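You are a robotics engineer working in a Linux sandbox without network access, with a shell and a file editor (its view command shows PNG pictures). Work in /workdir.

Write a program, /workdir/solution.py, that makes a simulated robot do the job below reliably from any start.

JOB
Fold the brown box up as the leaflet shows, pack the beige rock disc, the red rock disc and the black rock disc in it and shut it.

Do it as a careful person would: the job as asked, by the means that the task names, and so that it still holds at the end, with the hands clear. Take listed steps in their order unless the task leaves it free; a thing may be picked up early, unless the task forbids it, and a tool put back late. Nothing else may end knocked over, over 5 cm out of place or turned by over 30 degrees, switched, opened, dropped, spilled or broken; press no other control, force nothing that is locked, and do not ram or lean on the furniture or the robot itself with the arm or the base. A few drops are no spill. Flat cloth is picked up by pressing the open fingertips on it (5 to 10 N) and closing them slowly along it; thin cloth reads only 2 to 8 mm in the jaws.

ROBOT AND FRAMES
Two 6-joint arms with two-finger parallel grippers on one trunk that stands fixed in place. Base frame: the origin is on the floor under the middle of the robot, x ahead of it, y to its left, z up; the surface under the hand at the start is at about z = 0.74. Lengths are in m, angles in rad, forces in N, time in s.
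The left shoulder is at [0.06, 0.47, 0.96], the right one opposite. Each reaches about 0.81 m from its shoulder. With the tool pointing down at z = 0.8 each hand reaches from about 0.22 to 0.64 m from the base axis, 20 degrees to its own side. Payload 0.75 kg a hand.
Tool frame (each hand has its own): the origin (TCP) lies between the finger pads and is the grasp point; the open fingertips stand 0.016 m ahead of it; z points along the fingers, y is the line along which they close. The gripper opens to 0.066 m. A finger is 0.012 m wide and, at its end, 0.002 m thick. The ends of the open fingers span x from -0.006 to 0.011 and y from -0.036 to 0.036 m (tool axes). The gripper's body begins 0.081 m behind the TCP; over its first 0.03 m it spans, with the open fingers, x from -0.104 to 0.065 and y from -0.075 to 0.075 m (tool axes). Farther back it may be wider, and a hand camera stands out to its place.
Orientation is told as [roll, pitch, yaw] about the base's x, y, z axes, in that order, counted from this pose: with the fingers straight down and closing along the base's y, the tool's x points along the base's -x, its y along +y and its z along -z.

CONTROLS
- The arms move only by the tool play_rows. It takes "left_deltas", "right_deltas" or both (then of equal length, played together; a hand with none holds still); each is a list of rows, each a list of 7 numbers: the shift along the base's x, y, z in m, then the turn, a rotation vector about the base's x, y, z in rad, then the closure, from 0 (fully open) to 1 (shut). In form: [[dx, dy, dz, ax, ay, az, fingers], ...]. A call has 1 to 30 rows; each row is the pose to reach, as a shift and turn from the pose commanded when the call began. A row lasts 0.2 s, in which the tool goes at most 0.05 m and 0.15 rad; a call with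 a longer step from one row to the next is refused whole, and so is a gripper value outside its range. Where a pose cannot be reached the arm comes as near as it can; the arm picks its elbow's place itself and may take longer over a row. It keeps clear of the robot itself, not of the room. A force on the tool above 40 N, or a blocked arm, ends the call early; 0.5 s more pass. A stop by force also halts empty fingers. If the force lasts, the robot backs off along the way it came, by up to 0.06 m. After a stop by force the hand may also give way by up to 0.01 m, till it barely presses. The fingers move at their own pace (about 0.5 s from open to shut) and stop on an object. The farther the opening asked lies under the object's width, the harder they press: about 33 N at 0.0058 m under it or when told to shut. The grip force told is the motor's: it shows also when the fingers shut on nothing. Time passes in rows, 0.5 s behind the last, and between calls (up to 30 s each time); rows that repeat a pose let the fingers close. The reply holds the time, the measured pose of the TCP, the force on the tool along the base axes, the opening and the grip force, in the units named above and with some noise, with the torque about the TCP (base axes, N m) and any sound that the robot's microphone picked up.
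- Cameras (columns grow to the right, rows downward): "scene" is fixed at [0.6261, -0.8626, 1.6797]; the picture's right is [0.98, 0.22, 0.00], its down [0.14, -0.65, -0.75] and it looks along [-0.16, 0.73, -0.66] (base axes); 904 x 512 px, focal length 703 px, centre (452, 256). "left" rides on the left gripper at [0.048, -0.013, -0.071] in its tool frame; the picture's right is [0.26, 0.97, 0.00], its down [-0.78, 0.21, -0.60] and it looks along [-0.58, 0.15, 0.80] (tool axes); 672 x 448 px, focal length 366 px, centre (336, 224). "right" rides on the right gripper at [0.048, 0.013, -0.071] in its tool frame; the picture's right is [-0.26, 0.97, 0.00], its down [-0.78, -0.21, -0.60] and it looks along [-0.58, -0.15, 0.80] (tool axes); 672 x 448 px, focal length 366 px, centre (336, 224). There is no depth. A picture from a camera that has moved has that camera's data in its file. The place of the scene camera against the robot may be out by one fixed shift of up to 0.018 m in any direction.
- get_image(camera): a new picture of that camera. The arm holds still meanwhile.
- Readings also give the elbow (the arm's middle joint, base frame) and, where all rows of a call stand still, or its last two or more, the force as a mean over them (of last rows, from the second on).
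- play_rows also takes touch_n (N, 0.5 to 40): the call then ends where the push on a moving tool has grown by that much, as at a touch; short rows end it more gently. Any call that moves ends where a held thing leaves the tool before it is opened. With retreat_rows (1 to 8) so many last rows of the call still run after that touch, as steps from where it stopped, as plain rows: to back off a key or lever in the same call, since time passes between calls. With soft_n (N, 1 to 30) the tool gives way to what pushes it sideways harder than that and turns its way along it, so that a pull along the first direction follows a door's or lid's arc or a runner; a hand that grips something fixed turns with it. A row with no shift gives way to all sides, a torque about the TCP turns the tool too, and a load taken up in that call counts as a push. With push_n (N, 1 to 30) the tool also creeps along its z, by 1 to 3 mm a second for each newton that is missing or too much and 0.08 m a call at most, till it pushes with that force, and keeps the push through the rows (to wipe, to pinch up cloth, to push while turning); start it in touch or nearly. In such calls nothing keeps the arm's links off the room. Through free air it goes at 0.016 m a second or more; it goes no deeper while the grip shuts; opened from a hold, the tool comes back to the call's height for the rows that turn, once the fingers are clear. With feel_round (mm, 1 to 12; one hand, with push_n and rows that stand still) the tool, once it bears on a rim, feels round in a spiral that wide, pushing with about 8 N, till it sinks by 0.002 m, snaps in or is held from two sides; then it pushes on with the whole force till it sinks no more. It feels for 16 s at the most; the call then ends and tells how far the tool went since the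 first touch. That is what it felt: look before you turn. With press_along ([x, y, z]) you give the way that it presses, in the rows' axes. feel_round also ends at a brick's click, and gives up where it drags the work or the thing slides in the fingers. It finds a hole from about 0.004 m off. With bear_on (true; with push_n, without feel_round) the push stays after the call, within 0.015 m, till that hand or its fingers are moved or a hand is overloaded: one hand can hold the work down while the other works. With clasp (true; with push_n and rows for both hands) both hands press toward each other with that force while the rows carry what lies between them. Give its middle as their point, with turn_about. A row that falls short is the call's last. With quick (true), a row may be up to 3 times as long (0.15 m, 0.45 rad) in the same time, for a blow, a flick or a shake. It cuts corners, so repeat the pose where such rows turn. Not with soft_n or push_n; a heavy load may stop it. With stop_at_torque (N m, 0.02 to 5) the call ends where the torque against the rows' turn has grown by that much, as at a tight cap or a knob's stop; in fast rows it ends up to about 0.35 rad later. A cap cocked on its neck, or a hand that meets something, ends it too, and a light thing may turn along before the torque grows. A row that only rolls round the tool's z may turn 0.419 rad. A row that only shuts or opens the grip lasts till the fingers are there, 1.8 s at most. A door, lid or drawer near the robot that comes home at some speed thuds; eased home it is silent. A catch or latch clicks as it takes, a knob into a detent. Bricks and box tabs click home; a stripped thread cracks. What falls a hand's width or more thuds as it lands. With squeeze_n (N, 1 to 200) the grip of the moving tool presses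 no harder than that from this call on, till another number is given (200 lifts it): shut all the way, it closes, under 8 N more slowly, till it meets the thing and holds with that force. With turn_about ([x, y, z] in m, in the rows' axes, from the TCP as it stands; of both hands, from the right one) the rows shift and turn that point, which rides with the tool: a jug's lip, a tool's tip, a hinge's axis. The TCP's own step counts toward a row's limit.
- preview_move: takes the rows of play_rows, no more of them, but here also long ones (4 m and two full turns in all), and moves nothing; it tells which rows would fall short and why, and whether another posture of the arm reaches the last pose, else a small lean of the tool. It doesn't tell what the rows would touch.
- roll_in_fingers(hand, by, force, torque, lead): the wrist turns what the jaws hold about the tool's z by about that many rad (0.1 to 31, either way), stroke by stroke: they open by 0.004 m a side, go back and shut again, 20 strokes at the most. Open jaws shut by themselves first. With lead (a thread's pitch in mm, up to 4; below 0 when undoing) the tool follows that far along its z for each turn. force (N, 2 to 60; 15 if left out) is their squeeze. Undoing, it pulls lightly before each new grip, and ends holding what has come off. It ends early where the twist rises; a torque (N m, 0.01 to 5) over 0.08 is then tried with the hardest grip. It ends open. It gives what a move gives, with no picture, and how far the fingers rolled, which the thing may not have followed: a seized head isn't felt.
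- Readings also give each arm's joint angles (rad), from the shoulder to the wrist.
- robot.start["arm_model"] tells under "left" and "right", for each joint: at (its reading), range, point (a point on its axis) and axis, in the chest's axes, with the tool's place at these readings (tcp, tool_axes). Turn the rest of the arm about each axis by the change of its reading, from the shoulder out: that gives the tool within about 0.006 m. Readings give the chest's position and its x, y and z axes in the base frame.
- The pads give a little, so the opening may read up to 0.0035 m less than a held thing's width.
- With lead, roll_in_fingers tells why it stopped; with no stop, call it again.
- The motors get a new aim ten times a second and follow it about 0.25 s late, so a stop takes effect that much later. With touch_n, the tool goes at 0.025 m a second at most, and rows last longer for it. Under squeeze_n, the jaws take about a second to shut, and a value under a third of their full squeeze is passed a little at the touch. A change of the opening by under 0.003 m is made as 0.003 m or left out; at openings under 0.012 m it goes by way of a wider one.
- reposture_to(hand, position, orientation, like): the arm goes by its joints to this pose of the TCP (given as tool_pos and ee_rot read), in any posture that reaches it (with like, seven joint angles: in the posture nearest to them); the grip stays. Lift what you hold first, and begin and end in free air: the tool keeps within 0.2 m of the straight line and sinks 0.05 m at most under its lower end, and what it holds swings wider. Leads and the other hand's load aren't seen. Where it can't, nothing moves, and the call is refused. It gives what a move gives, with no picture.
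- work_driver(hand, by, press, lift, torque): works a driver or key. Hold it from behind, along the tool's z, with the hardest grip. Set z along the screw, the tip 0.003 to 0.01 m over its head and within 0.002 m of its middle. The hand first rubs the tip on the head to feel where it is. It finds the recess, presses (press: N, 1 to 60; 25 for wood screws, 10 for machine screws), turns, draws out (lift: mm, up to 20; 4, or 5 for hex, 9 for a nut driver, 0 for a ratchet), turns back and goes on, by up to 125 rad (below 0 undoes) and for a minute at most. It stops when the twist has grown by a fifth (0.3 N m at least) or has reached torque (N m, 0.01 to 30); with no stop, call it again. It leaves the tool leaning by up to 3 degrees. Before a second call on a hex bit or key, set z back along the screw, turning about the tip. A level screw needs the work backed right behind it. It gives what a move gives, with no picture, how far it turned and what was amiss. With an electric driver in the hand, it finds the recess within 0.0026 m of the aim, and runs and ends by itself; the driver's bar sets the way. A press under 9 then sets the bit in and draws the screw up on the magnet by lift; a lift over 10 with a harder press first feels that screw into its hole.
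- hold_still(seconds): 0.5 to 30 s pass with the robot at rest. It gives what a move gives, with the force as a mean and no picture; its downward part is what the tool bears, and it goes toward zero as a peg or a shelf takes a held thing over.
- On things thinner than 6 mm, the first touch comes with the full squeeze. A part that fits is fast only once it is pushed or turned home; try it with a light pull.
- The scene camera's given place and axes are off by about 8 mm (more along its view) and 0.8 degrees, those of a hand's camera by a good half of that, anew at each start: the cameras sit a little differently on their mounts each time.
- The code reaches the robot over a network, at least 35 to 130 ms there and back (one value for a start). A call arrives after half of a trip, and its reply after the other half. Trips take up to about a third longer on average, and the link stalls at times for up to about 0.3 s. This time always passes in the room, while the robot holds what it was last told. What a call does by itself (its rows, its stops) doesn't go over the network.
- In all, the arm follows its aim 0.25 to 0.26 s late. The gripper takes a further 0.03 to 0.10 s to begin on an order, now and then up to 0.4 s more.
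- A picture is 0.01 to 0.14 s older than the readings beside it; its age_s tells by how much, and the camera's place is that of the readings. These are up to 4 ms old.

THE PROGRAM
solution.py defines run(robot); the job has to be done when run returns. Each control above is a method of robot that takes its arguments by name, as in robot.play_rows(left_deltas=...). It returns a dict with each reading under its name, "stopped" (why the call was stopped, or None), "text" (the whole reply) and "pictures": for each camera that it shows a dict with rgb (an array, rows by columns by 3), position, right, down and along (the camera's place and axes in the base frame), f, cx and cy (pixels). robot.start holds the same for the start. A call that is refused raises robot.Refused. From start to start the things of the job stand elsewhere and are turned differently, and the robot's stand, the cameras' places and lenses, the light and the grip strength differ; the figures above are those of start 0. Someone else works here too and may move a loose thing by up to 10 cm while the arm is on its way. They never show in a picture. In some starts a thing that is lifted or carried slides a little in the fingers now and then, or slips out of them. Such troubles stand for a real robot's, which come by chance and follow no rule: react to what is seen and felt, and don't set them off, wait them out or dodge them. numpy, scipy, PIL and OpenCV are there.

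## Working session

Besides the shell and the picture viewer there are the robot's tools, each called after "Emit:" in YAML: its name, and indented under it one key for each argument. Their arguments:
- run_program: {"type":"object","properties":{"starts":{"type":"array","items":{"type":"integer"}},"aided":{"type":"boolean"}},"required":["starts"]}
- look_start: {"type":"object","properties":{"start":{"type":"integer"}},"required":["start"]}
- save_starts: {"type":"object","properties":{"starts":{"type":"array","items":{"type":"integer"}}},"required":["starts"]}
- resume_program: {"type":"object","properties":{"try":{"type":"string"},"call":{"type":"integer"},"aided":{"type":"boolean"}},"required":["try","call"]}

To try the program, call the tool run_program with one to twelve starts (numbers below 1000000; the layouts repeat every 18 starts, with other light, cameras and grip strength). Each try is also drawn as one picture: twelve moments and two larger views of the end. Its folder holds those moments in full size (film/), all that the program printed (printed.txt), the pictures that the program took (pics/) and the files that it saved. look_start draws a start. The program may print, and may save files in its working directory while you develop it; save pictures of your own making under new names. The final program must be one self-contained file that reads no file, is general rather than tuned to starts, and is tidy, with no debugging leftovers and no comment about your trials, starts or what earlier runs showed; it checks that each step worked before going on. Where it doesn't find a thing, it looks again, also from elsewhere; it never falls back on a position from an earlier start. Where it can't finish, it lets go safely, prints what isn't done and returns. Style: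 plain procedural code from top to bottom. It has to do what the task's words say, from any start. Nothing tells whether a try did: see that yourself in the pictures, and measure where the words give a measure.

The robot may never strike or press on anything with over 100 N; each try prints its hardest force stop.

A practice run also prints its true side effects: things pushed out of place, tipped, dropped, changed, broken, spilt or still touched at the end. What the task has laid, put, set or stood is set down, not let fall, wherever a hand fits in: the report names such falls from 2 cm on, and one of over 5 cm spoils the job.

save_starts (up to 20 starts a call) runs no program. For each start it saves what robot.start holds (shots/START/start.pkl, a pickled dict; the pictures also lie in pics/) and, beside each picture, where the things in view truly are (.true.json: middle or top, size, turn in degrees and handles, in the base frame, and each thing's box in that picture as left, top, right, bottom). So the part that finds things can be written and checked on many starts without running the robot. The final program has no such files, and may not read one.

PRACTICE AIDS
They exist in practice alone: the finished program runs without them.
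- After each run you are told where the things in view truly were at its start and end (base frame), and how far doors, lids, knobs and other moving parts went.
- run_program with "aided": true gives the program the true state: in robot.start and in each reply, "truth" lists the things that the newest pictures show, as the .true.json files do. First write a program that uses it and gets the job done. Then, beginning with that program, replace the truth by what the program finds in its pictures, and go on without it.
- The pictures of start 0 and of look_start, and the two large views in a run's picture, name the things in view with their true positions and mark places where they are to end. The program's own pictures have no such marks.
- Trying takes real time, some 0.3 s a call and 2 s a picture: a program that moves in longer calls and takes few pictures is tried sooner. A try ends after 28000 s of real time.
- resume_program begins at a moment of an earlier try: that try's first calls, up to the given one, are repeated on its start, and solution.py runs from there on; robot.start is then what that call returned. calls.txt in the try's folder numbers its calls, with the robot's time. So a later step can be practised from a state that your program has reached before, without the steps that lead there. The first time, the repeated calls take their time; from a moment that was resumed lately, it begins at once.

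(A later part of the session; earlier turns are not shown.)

View /workdir/v/scenes1.png

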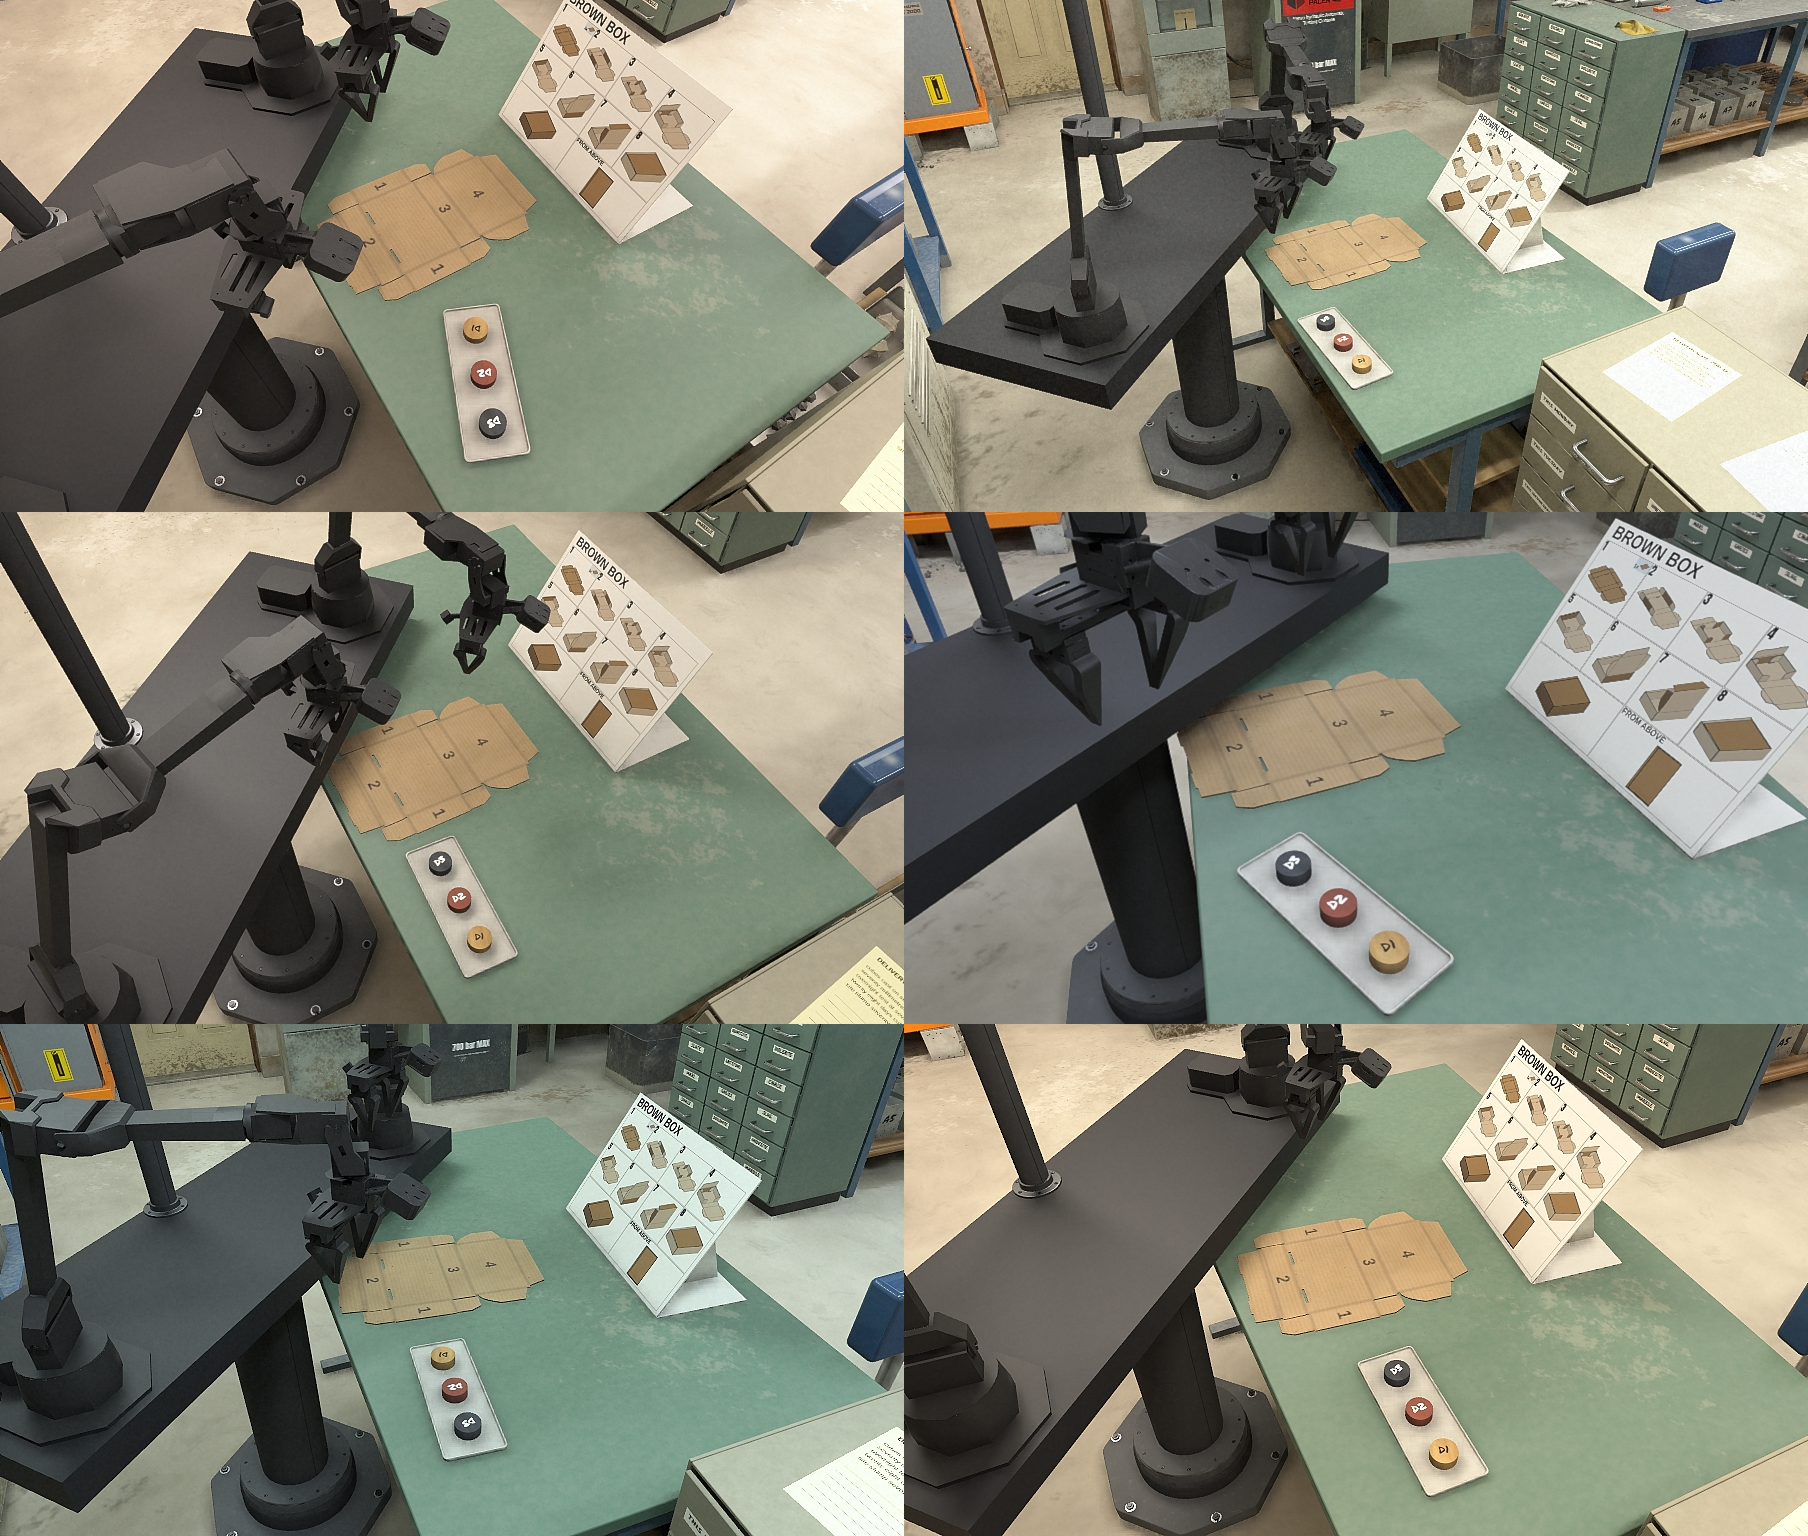

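View /workdir/v/scenes2.png

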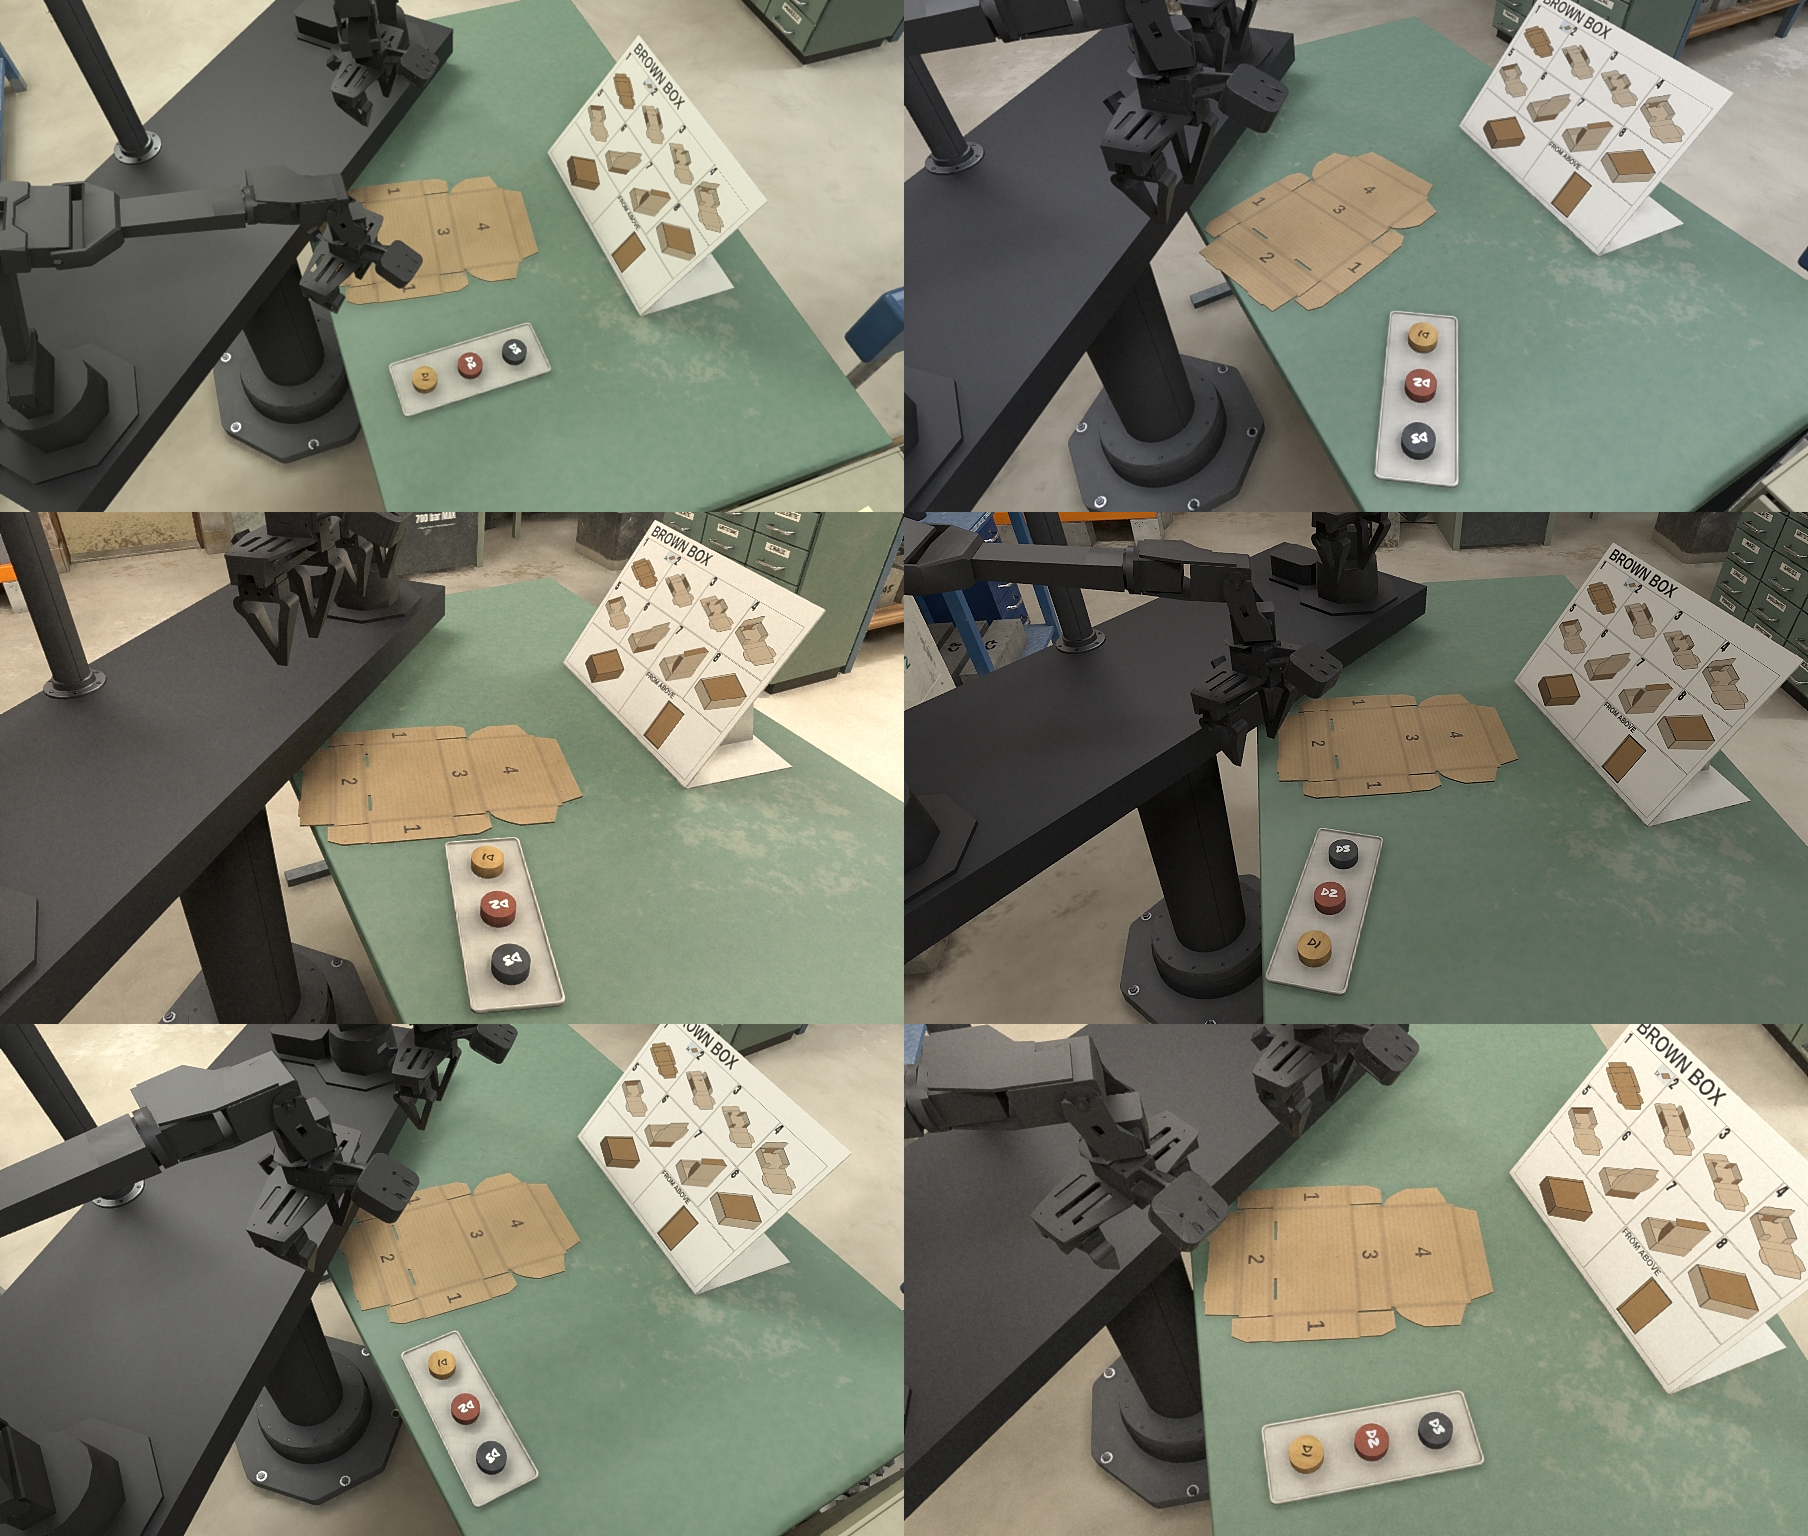

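View /workdir/v/leaf.png

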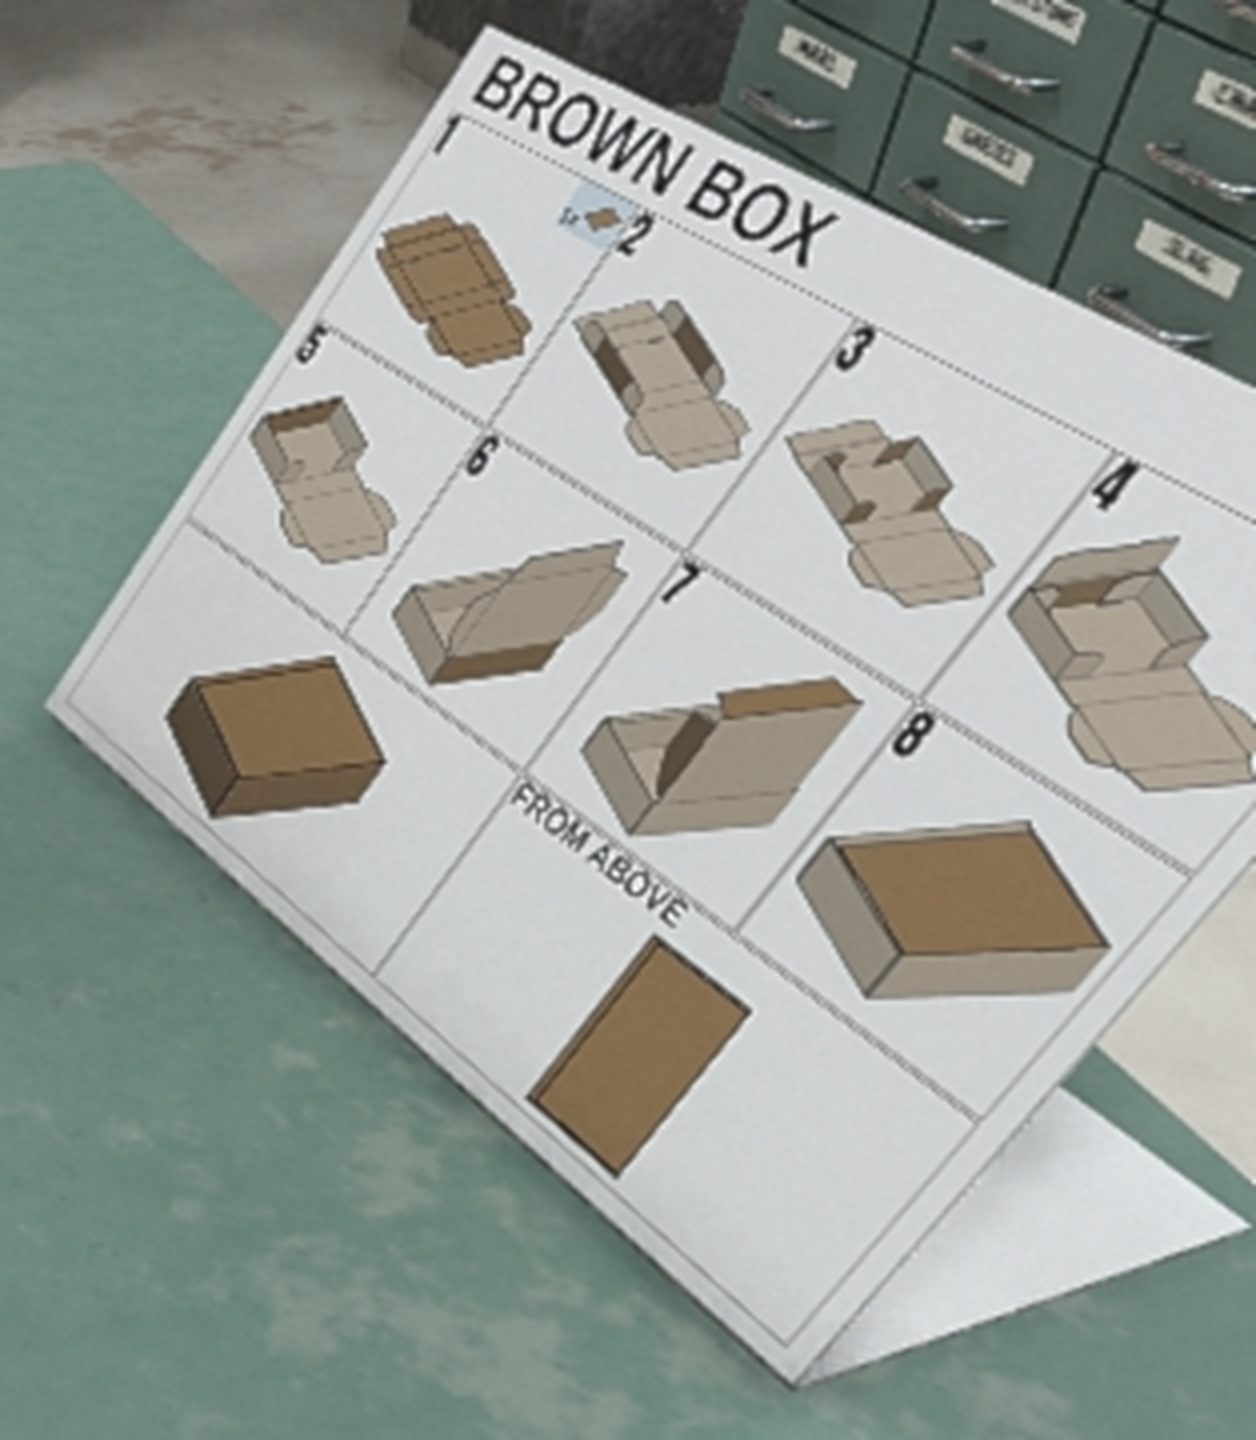

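Emit:
look_start:
  start: 17

```text
t: 0.0
left_tool_pos: [0.341, 0.0904, 1.0325]
left_ee_rot: [0.012, 0.009, -0.003]
left_ft_force: [1.0, -0.1, -0.6]
left_torque: [0.0, -0.05, 0.03]
left_grip_width: 0.066
left_finger_force: 0.1
left_joint angles: [0.934, 0.419, 0.0, 1.077, 0.0, 1.662, 0.929]
left_elbow: [0.1651, 0.3282, 1.21]
right_tool_pos: [0.3195, -0.1508, 1.0376]
right_ee_rot: [-0.012, 0.007, 0.003]
right_ft_force: [0.0, -0.2, 0.1]
right_torque: [-0.03, 0.0, 0.03]
right_grip_width: 0.066
right_finger_force: 0.1
right_joint angles: [0.89, 0.187, 0.0, 1.405, -0.002, 1.564, 0.885]
right_elbow: [0.1321, -0.381, 1.244]
chest position: [-0.0, 0.0001, 0.9599]
chest axes: [[1.0, -0.0002, 0.0], [0.0002, 1.0, 0.0], [0.0, 0.0, 1.0]]
pictures: runs/002_start17/pics/000_scene.png, runs/002_start17/pics/000_right.png, runs/002_start17/pics/000_left.png
```

```bash
cd /workdir; ls runs runs/*; cat > solution.py <<'EOF'
import numpy as np, pickle, os, sys
from scipy.spatial.transform import Rotation as Rot
R0=np.diag([-1.,1,-1])
def rot(rpy): return Rot.from_euler('xyz',rpy).as_matrix()@R0
LOG=[]
def run(robot):
    print(os.getcwd(), os.listdir('.'), sys.path[:3], [a for a in dir(robot) if not a.startswith('_')])
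    st={'r':robot.start}
    cmd={h:[np.array(robot.start[h+'_tool_pos']),R0.copy()] for h in ('left','right')}
    grip={'left':0,'right':0}
    def go(h,p,R,g=None,v=0.04):
        p0,Ra=cmd[h]; d=np.array(p)-p0; w=Rot.from_matrix(R@Ra.T).as_rotvec()
        n=int(max(1,np.ceil(np.linalg.norm(d)/v),np.ceil(np.linalg.norm(w)/0.13)))
        if g is not None: grip[h]=g
        rows=[list(d*k/n)+list(w*k/n)+[grip[h]] for k in range(1,n+1)]
        r=robot.play_rows(**{h+'_deltas':rows}); cmd[h]=[np.array(p),R]; st['r']=r
        print(h,'cmd',np.round(p,4),'err',np.round(np.array(r[h+'_tool_pos'])-p,4),'roterr',np.round(Rot.from_matrix(rot(r[h+'_ee_rot'])@R.T).as_rotvec(),3),r[h+'_ft_force'],r['stopped'],r['t'],list(r['pictures']))
        return r
    def pic(c):
        r=robot.get_image(camera=c); LOG.append((c,{k:v for k,v in r.items()},st['r']['text'],cmd.copy())); return r
    r=go('right',[0.35,-0.35,1.05],R0)
    print(r['text'])
    r=pic('scene'); print(r['text'], r.keys())
    # blank from above
    yaw=np.radians(37)
    for (x,y,z,pitch) in [(0.36,0.13,1.0,0.5),(0.33,0.10,0.92,0.5),(0.38,0.14,0.9,0.5),(0.44,0.2,0.9,0.5),(0.30,0.08,0.9,0.0),(0.28,0.06,0.85,0.0)]:
        go('left',[x,y,z],rot([0,pitch,yaw])); pic('left')
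    go('left',[0.42,0.22,0.98],rot([0,-0.6,0.6])); pic('left')
    go('left',[0.46,0.27,0.95],rot([0,-0.6,0.6])); pic('left')
    go('left',[0.40,0.10,0.95],rot([0,0,0])); pic('left')
    go('left',[0.40,0.10,0.95],rot([0,0,0]),1); go('left',[0.40,0.10,0.95],rot([0,0,0]),1); pic('left')
    go('right',[0.36,-0.08,0.97],rot([0,-0.5,1.2])); pic('right'); pic('scene')
    go('left',[0.40,0.10,0.95],rot([0,0,1.2]),0.5); pic('right'); pic('scene')
    go('left',[0.40,0.10,0.95],rot([0,0,-0.37]),0.5); pic('right'); pic('scene')
    pickle.dump(LOG,open('log.pkl','wb'))
EOF
```

```text
runs:
002_start17

runs/002_start17:
pics
```

Emit:
run_program:
  starts: [17]
  aided: true

```text
start 17: the program ran to its end; ended at 27 s after 32 calls; force stops 0; side effects: none; picture: runs/003_start17/film.png
truly, at the start (base frame, m): brown box middle [0.323, 0.096, 0.741], turned -53.0 degrees; rock disc middle [0.495, -0.156, 0.753], turned -60.0 degrees; brown box inside top [0.325, 0.097, 0.743], turned -53.0 degrees; rock disc middle [0.552, -0.099, 0.753], turned -45.0 degrees; rock disc middle [0.608, -0.043, 0.753], turned -30.0 degrees; brown box back wall middle [0.39, 0.147, 0.741], turned to -0.0 degrees (shut 90.0, open 0.0); brown box front wall middle [0.257, 0.046, 0.741], turned to -0.0 degrees (shut 90.0, open 0.0); brown box right side middle [0.395, 0.002, 0.741], turned to 0.0 degrees (shut 90.0, open 0.0); brown box wall top middle [0.237, 0.031, 0.741], turned to -0.0 degrees (shut 90.0, open 0.0); brown box right front ear middle [0.327, -0.049, 0.741], turned to -0.0 degrees (shut 90.0, open 0.0); brown box right back ear middle [0.461, 0.053, 0.741], turned to 0.0 degrees (shut 90.0, open 0.0); brown box left side middle [0.252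, 0.19, 0.741], turned to 0.0 degrees (shut 90.0, open 0.0); brown box inner wall middle [0.218, 0.016, 0.741], turned to 0.0 degrees (shut 90.0, open 0.0); brown box lid middle [0.452, 0.194, 0.741], turned to -0.0 degrees (shut 90.0, open 0.0); brown box left back ear middle [0.318, 0.24, 0.741], turned to 0.0 degrees (shut 90.0, open 0.0); brown box left front ear middle [0.184, 0.138, 0.741], turned to -0.0 degrees (shut 90.0, open 0.0)
truly, at the end (base frame, m): brown box middle [0.323, 0.096, 0.741], turned -53.0 degrees; rock disc middle [0.495, -0.156, 0.753], turned -60.0 degrees; brown box inside top [0.325, 0.097, 0.743], turned -53.0 degrees; rock disc middle [0.552, -0.099, 0.753], turned -45.0 degrees; rock disc middle [0.608, -0.043, 0.753], turned -30.0 degrees; brown box back wall middle [0.39, 0.147, 0.741], turned to -0.0 degrees (shut 90.0, open 0.0); brown box right back ear middle [0.461, 0.053, 0.741], turned to 0.0 degrees (shut 90.0, open 0.0); brown box right side middle [0.395, 0.002, 0.741], turned to 0.0 degrees (shut 90.0, open 0.0); brown box lid middle [0.452, 0.194, 0.741], turned to -0.0 degrees (shut 90.0, open 0.0); brown box right front ear middle [0.327, -0.049, 0.741], turned to -0.0 degrees (shut 90.0, open 0.0); brown box right lid wing middle [0.519, 0.11, 0.741], turned to 0.0 degrees (shut 90.0, open 0.0); brown box front wall middle [0.257, 0.046, 0.741], turned to -0.0 degrees (shut 90.0, open 0.0); brown box left back ear middle [0.318, 0.24, 0.741], turned to 0.0 degrees (shut 90.0, open 0.0); brown box left side middle [0.252, 0.19, 0.741], turned to 0.0 degrees (shut 90.0, open 0.0); brown box lid flap middle [0.51, 0.239, 0.741], turned to 0.0 degrees (shut 90.0, open 0.0); brown box wall top middle [0.237, 0.031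, 0.741], turned to -0.0 degrees (shut 90.0, open 0.0)
truly, parts that move: brown box back wall turns from 90 (shut) to 0 (open) degrees: -0 at the start, -0 to -0 on the way, -0 at the end; brown box front wall turns from 90 (shut) to 0 (open) degrees: -0 at the start, -0 to -0 on the way, -0 at the end; brown box right side turns from 90 (shut) to 0 (open) degrees: 0 at the start, 0 to 0 on the way, 0 at the end; brown box wall top turns from 90 (shut) to 0 (open) degrees: -0 at the start, -0 to -0 on the way, -0 at the end; brown box right front ear turns from 90 (shut) to 0 (open) degrees: -0 at the start, -0 to -0 on the way, -0 at the end; brown box right back ear turns from 90 (shut) to 0 (open) degrees: 0 at the start, 0 to 0 on the way, 0 at the end; brown box left side turns from 90 (shut) to 0 (open) degrees: 0 at the start, 0 to 0 on the way, 0 at the end; brown box inner wall turns from 90 (shut) to 0 (open) degrees: 0 at the start, 0 to 0 on the way, 0 at the end
terr [-0.005  0.012  0.002] [5.2, 3.0, 1.0] None 1.8 []
t: 1.8
left_tool_pos: [0.3409, 0.0905, 1.0325]
left_ee_rot: [0.014, 0.01, -0.003]
left_ft_force: [1.4, -3.3, 1.8]
left_torque: [0.16, 0.05, -0.01]
left_grip_width: 0.066
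left_finger_force: 0.0
left_joint angles: [0.934, 0.419, 0.0, 1.077, 0.0, 1.663, 0.929]
left_elbow: [0.1651, 0.3282, 1.21]
right_tool_pos: [0.3519, -0.3484, 1.0516]
right_ee_rot: [-0.005, 0.012, 0.002]
right_ft_force: [5.2, 3.0, 1.0]
right_torque: [0.04, -0.18, 0.01]
right_grip_width: 0.066
right_finger_force: 0.1
right_joint angles: [0.394, -0.133, 0.0, 1.751, 0.0, 1.538, 0.393]
right_elbow: [0.0781, -0.463, 1.2652]
right joints allow a turn about the tool's z of: [2.618, -3.316]
chest position: [-0.0, 0.0001, 0.9599]
chest axes: [[1.0, 0.0, 0.0], [0.0, 1.0, 0.0], [0.0, 0.0, 1.0]]
taken dict_keys(['stopped', 'text', 'taken', 'truth', 'pictures'])
left cmd [0.36 0.13 1.  ] err [ 0.0005 -0.0005  0.0014] roterr [ 0.016  0.007 -0.006] [2.5, -1.6, 1.6] None 3.9 []
left cmd [0.33 0.1  0.92] err [-0.0014  0.0021  0.0049] roterr [ 0.009  0.002 -0.002] [-0.1, 0.0, 1.6] None 5.2 []
left cmd [0.38 0.14 0.9 ] err [-0.0064  0.0044  0.0026] roterr [0.009 0.008 0.006] [-4.7, 4.2, -0.6] None 6.4 []
left cmd [0.44 0.2  0.9 ] err [-0.0036  0.0017  0.0028] roterr [0.006 0.01  0.004] [-5.8, 2.3, -0.1] None 7.7 []
left cmd [0.3  0.08 0.9 ] err [-0.0043  0.0037 -0.0058] roterr [ 0.028  0.021 -0.011] [-1.4, 0.8, -1.3] None 9.4 []
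left cmd [0.28 0.06 0.85] err [-0.0009  0.0014  0.0075] roterr [ 0.004  0.001 -0.007] [0.1, 0.3, 1.3] None 10.5 []
left cmd [0.42 0.22 0.98] err [ 0.0008 -0.0043 -0.0066] roterr [ 0.015  0.02  -0.005] [3.6, -4.7, -0.9] None 12.6 []
left cmd [0.46 0.27 0.95] err [ 0.0004  0.0003 -0.0032] roterr [0.011 0.015 0.002] [2.3, -1.6, 0.9] None 13.7 []
left cmd [0.4  0.1  0.95] err [-0.0015  0.0043  0.0003] roterr [0.01  0.005 0.002] [-4.9, 5.7, -1.4] None 15.9 []
left cmd [0.4  0.1  0.95] err [-0.0021  0.0036  0.0011] roterr [ 0.008  0.01  -0.005] [-4.4, 5.9, -1.6] None 17.2 []
left cmd [0.4  0.1  0.95] err [-0.0021  0.0035  0.0012] roterr [ 0.007  0.01  -0.005] [-5.3, 4.9, -2.0] None 18.0 []
right cmd [ 0.36 -0.08  0.97] err [-0.0007 -0.0035 -0.0019] roterr [-0.016  0.015 -0.001] [-3.9, -4.1, -1.5] None 20.7 []
left cmd [0.4  0.1  0.95] err [-0.0011  0.0023  0.0025] roterr [ 0.012  0.007 -0.01 ] [-5.1, 5.6, -2.2] None 23.5 []
left cmd [0.4  0.1  0.95] err [-0.0015  0.0014  0.0025] roterr [0.009 0.009 0.003] [-0.9, -0.6, 1.6] None 26.9 []
```

```bash
cd /workdir; ls -R runs/003_start17 | head -80; head -c 1200 runs/003_start17/printed.txt; cat runs/003_start17/calls.txt | head -20; python3 -c "
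from PIL import Image
import glob
fs=sorted(glob.glob('runs/003_start17/pics/*left.png'))+sorted(glob.glob('runs/003_start17/pics/*right.png'))
print(fs)
im=Image.new('RGB',(672*3,448*3))
for i,f in enumerate(fs[1:10]): im.paste(Image.open(f),((i%3)*672,(i//3)*448))
im.save('v/a.png')
"
```

```text
runs/003_start17:
calls.txt
film
film.png
log.pkl
pics
printed.txt
solution.py

runs/003_start17/film:
00_0s.png
01_2s.png
02_2s.png
03_8s.png
04_13s.png
05_18s.png
06_18s.png
07_21s.png
08_24s.png
09_27s.png
10_27s.png
11_27s.png

runs/003_start17/pics:
000_left.json
000_left.png
000_right.json
000_right.png
000_scene.json
000_scene.png
002_scene.json
002_scene.png
004_left.json
004_left.png
006_left.json
006_left.png
008_left.json
008_left.png
011_left.json
011_left.png
013_left.json
013_left.png
015_left.json
015_left.png
017_left.json
017_left.png
020_left.json
020_left.png
022_left.json
022_left.png
026_left.json
026_left.png
028_right.json
028_right.png
029_scene.json
029_scene.png
031_right.json
031_right.png
032_scene.json
032_scene.png
034_right.json
034_right.png
035_scene.json
035_scene.png
right cmd [ 0.35 -0.35  1.05] err [0.0019 0.0016 0.0016] roterr [-0.005  0.012  0.002] [5.2, 3.0, 1.0] None 1.8 []
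t: 1.8
left_tool_pos: [0.3409, 0.0905, 1.0325]
left_ee_rot: [0.014, 0.01, -0.003]
left_ft_force: [1.4, -3.3, 1.8]
left_torque: [0.16, 0.05, -0.01]
left_grip_width: 0.066
left_finger_force: 0.0
left_joint angles: [0.934, 0.419, 0.0, 1.077, 0.0, 1.663, 0.929]
left_elbow: [0.1651, 0.3282, 1.21]
right_tool_pos: [0.3519, -0.3484, 1.0516]
right_ee_rot: [-0.005, 0.012, 0.002]
right_ft_force: [5.2, 3.0, 1.0]
right_torque: [0.04, -0.18, 0.01]
right_grip_width: 0.066
right_finger_force: 0.1
right_joint angles: [0.394, -0.133, 0.0, 1.751, 0.0, 1.538, 0.393]
right_elbow: [0.0781, -0.463, 1.2652]
right joints allow a turn about the tool's z of: [2.618, -3.316]
chest position: [-0.0, 0.0001, 0.9599]
chest axes: [[1.0, 0.0, 0.0], [0.0, 1.0, 0.0], [0.0, 0.0, 1.0]]
taken dict_keys(['stopped', 'text', 'taken', 'truth', 'pictures'])
left cmd [0.36 0.13 1.  ] err [ 0.0005 1 1.8 s play_rows
2 1.9 s get_image
3 3.9 s play_rows
4 4.0 s get_image
5 5.2 s play_rows
6 5.4 s get_image
7 6.4 s play_rows
8 6.5 s get_image
9 7.7 s play_rows
10 7.8 s get_image
11 9.4 s play_rows
12 9.5 s get_image
13 10.5 s play_rows
14 10.6 s get_image
15 12.6 s play_rows
16 12.7 s get_image
17 13.7 s play_rows
18 13.8 s get_image
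19 15.9 s play_rows
20 16.0 s get_image
['runs/003_start17/pics/000_left.png', 'runs/003_start17/pics/004_left.png', 'runs/003_start17/pics/006_left.png', 'runs/003_start17/pics/008_left.png', 'runs/003_start17/pics/011_left.png', 'runs/003_start17/pics/013_left.png', 'runs/003_start17/pics/015_left.png', 'runs/003_start17/pics/017_left.png', 'runs/003_start17/pics/020_left.png', 'runs/003_start17/pics/022_left.png', 'runs/003_start17/pics/026_left.png', 'runs/003_start17/pics/000_right.png', 'runs/003_start17/pics/028_right.png', 'runs/003_start17/pics/031_right.png', 'runs/003_start17/pics/034_right.png']
```

View /workdir/v/a.png

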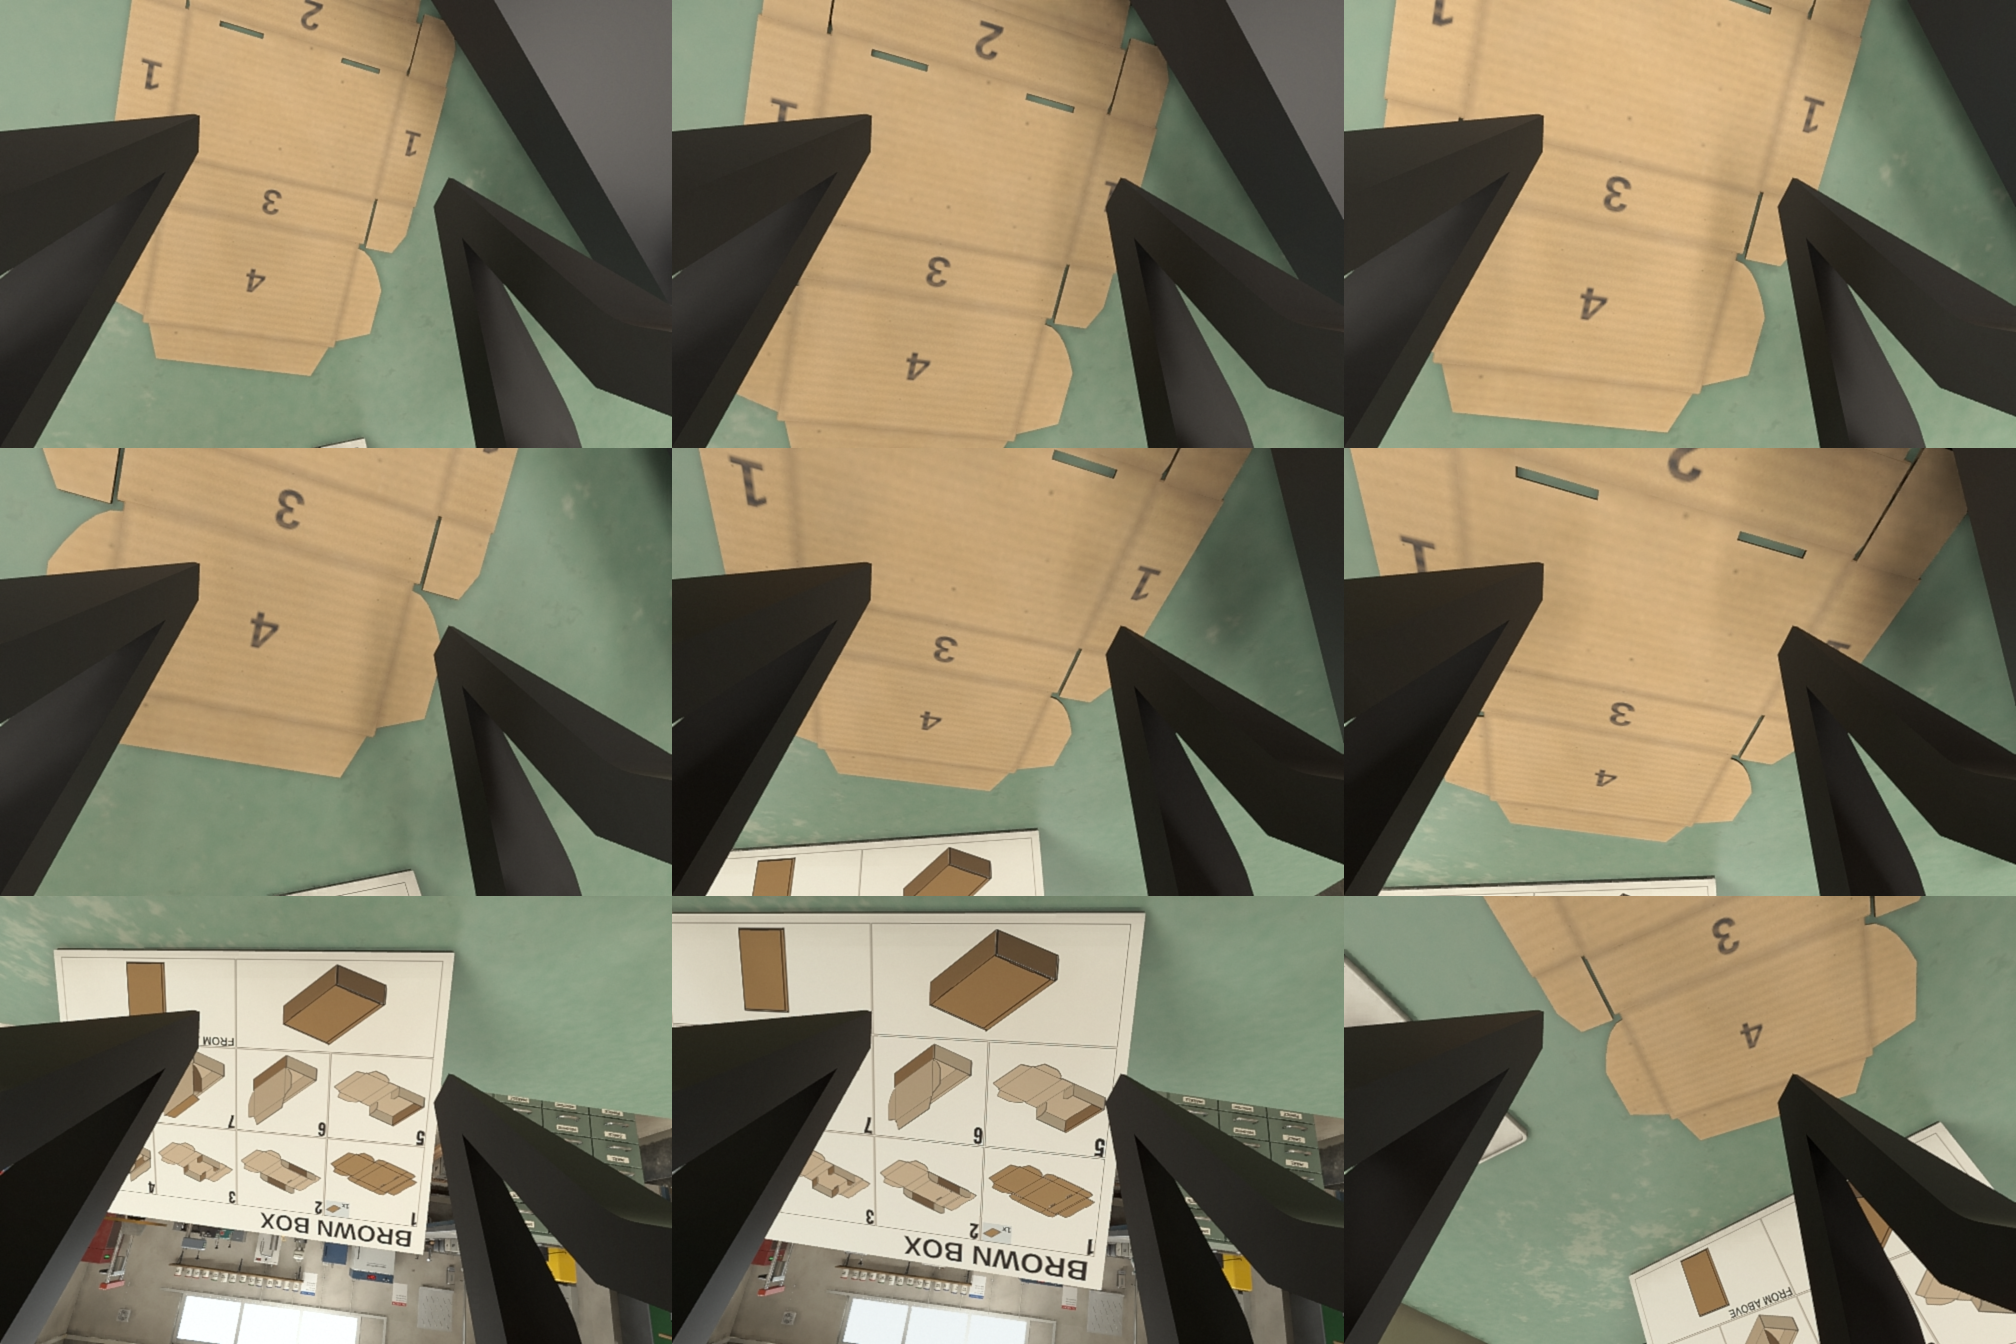

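View /workdir/runs/003_start17/film.png

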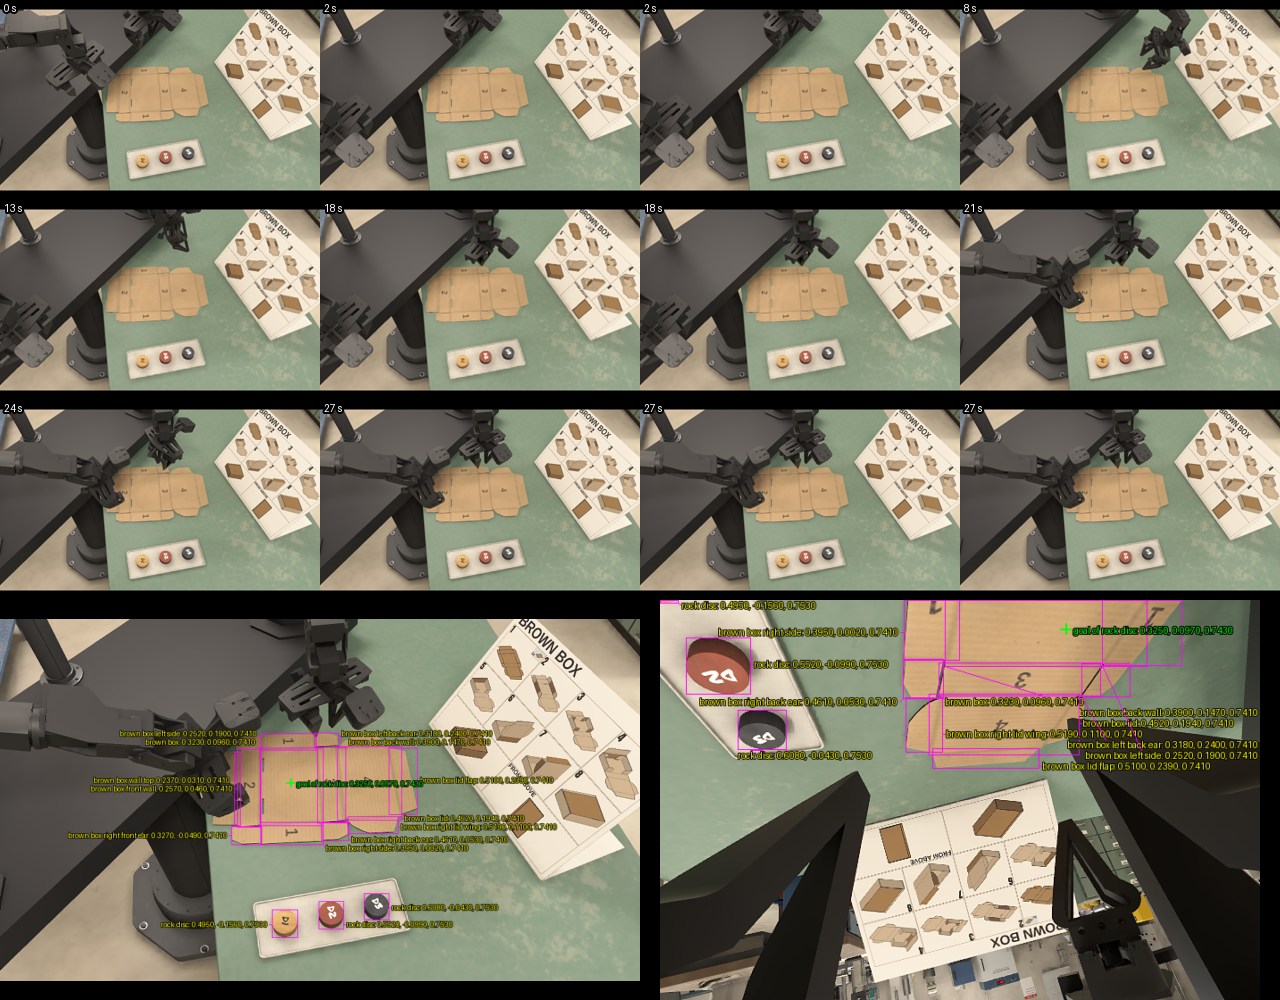

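```bash
cd /workdir; python3 -c "
from PIL import Image
d='runs/003_start17/pics/'
im=Image.new('RGB',(672*2,448*2))
for i,f in enumerate(['026_left','028_right','031_right','034_right']):
    a=Image.open(d+f+'.png')
    if i: a=a.rotate(180).point(lambda v:int(255*(v/255)**0.5))
    im.paste(a,((i%2)*672,(i//2)*448))
im.save('v/a.png')
Image.open(d+'002_scene.png').crop((280,140,620,340)).resize((1700,1000),Image.LANCZOS).save('v/b.png')
"
```

```text
(no output)
```

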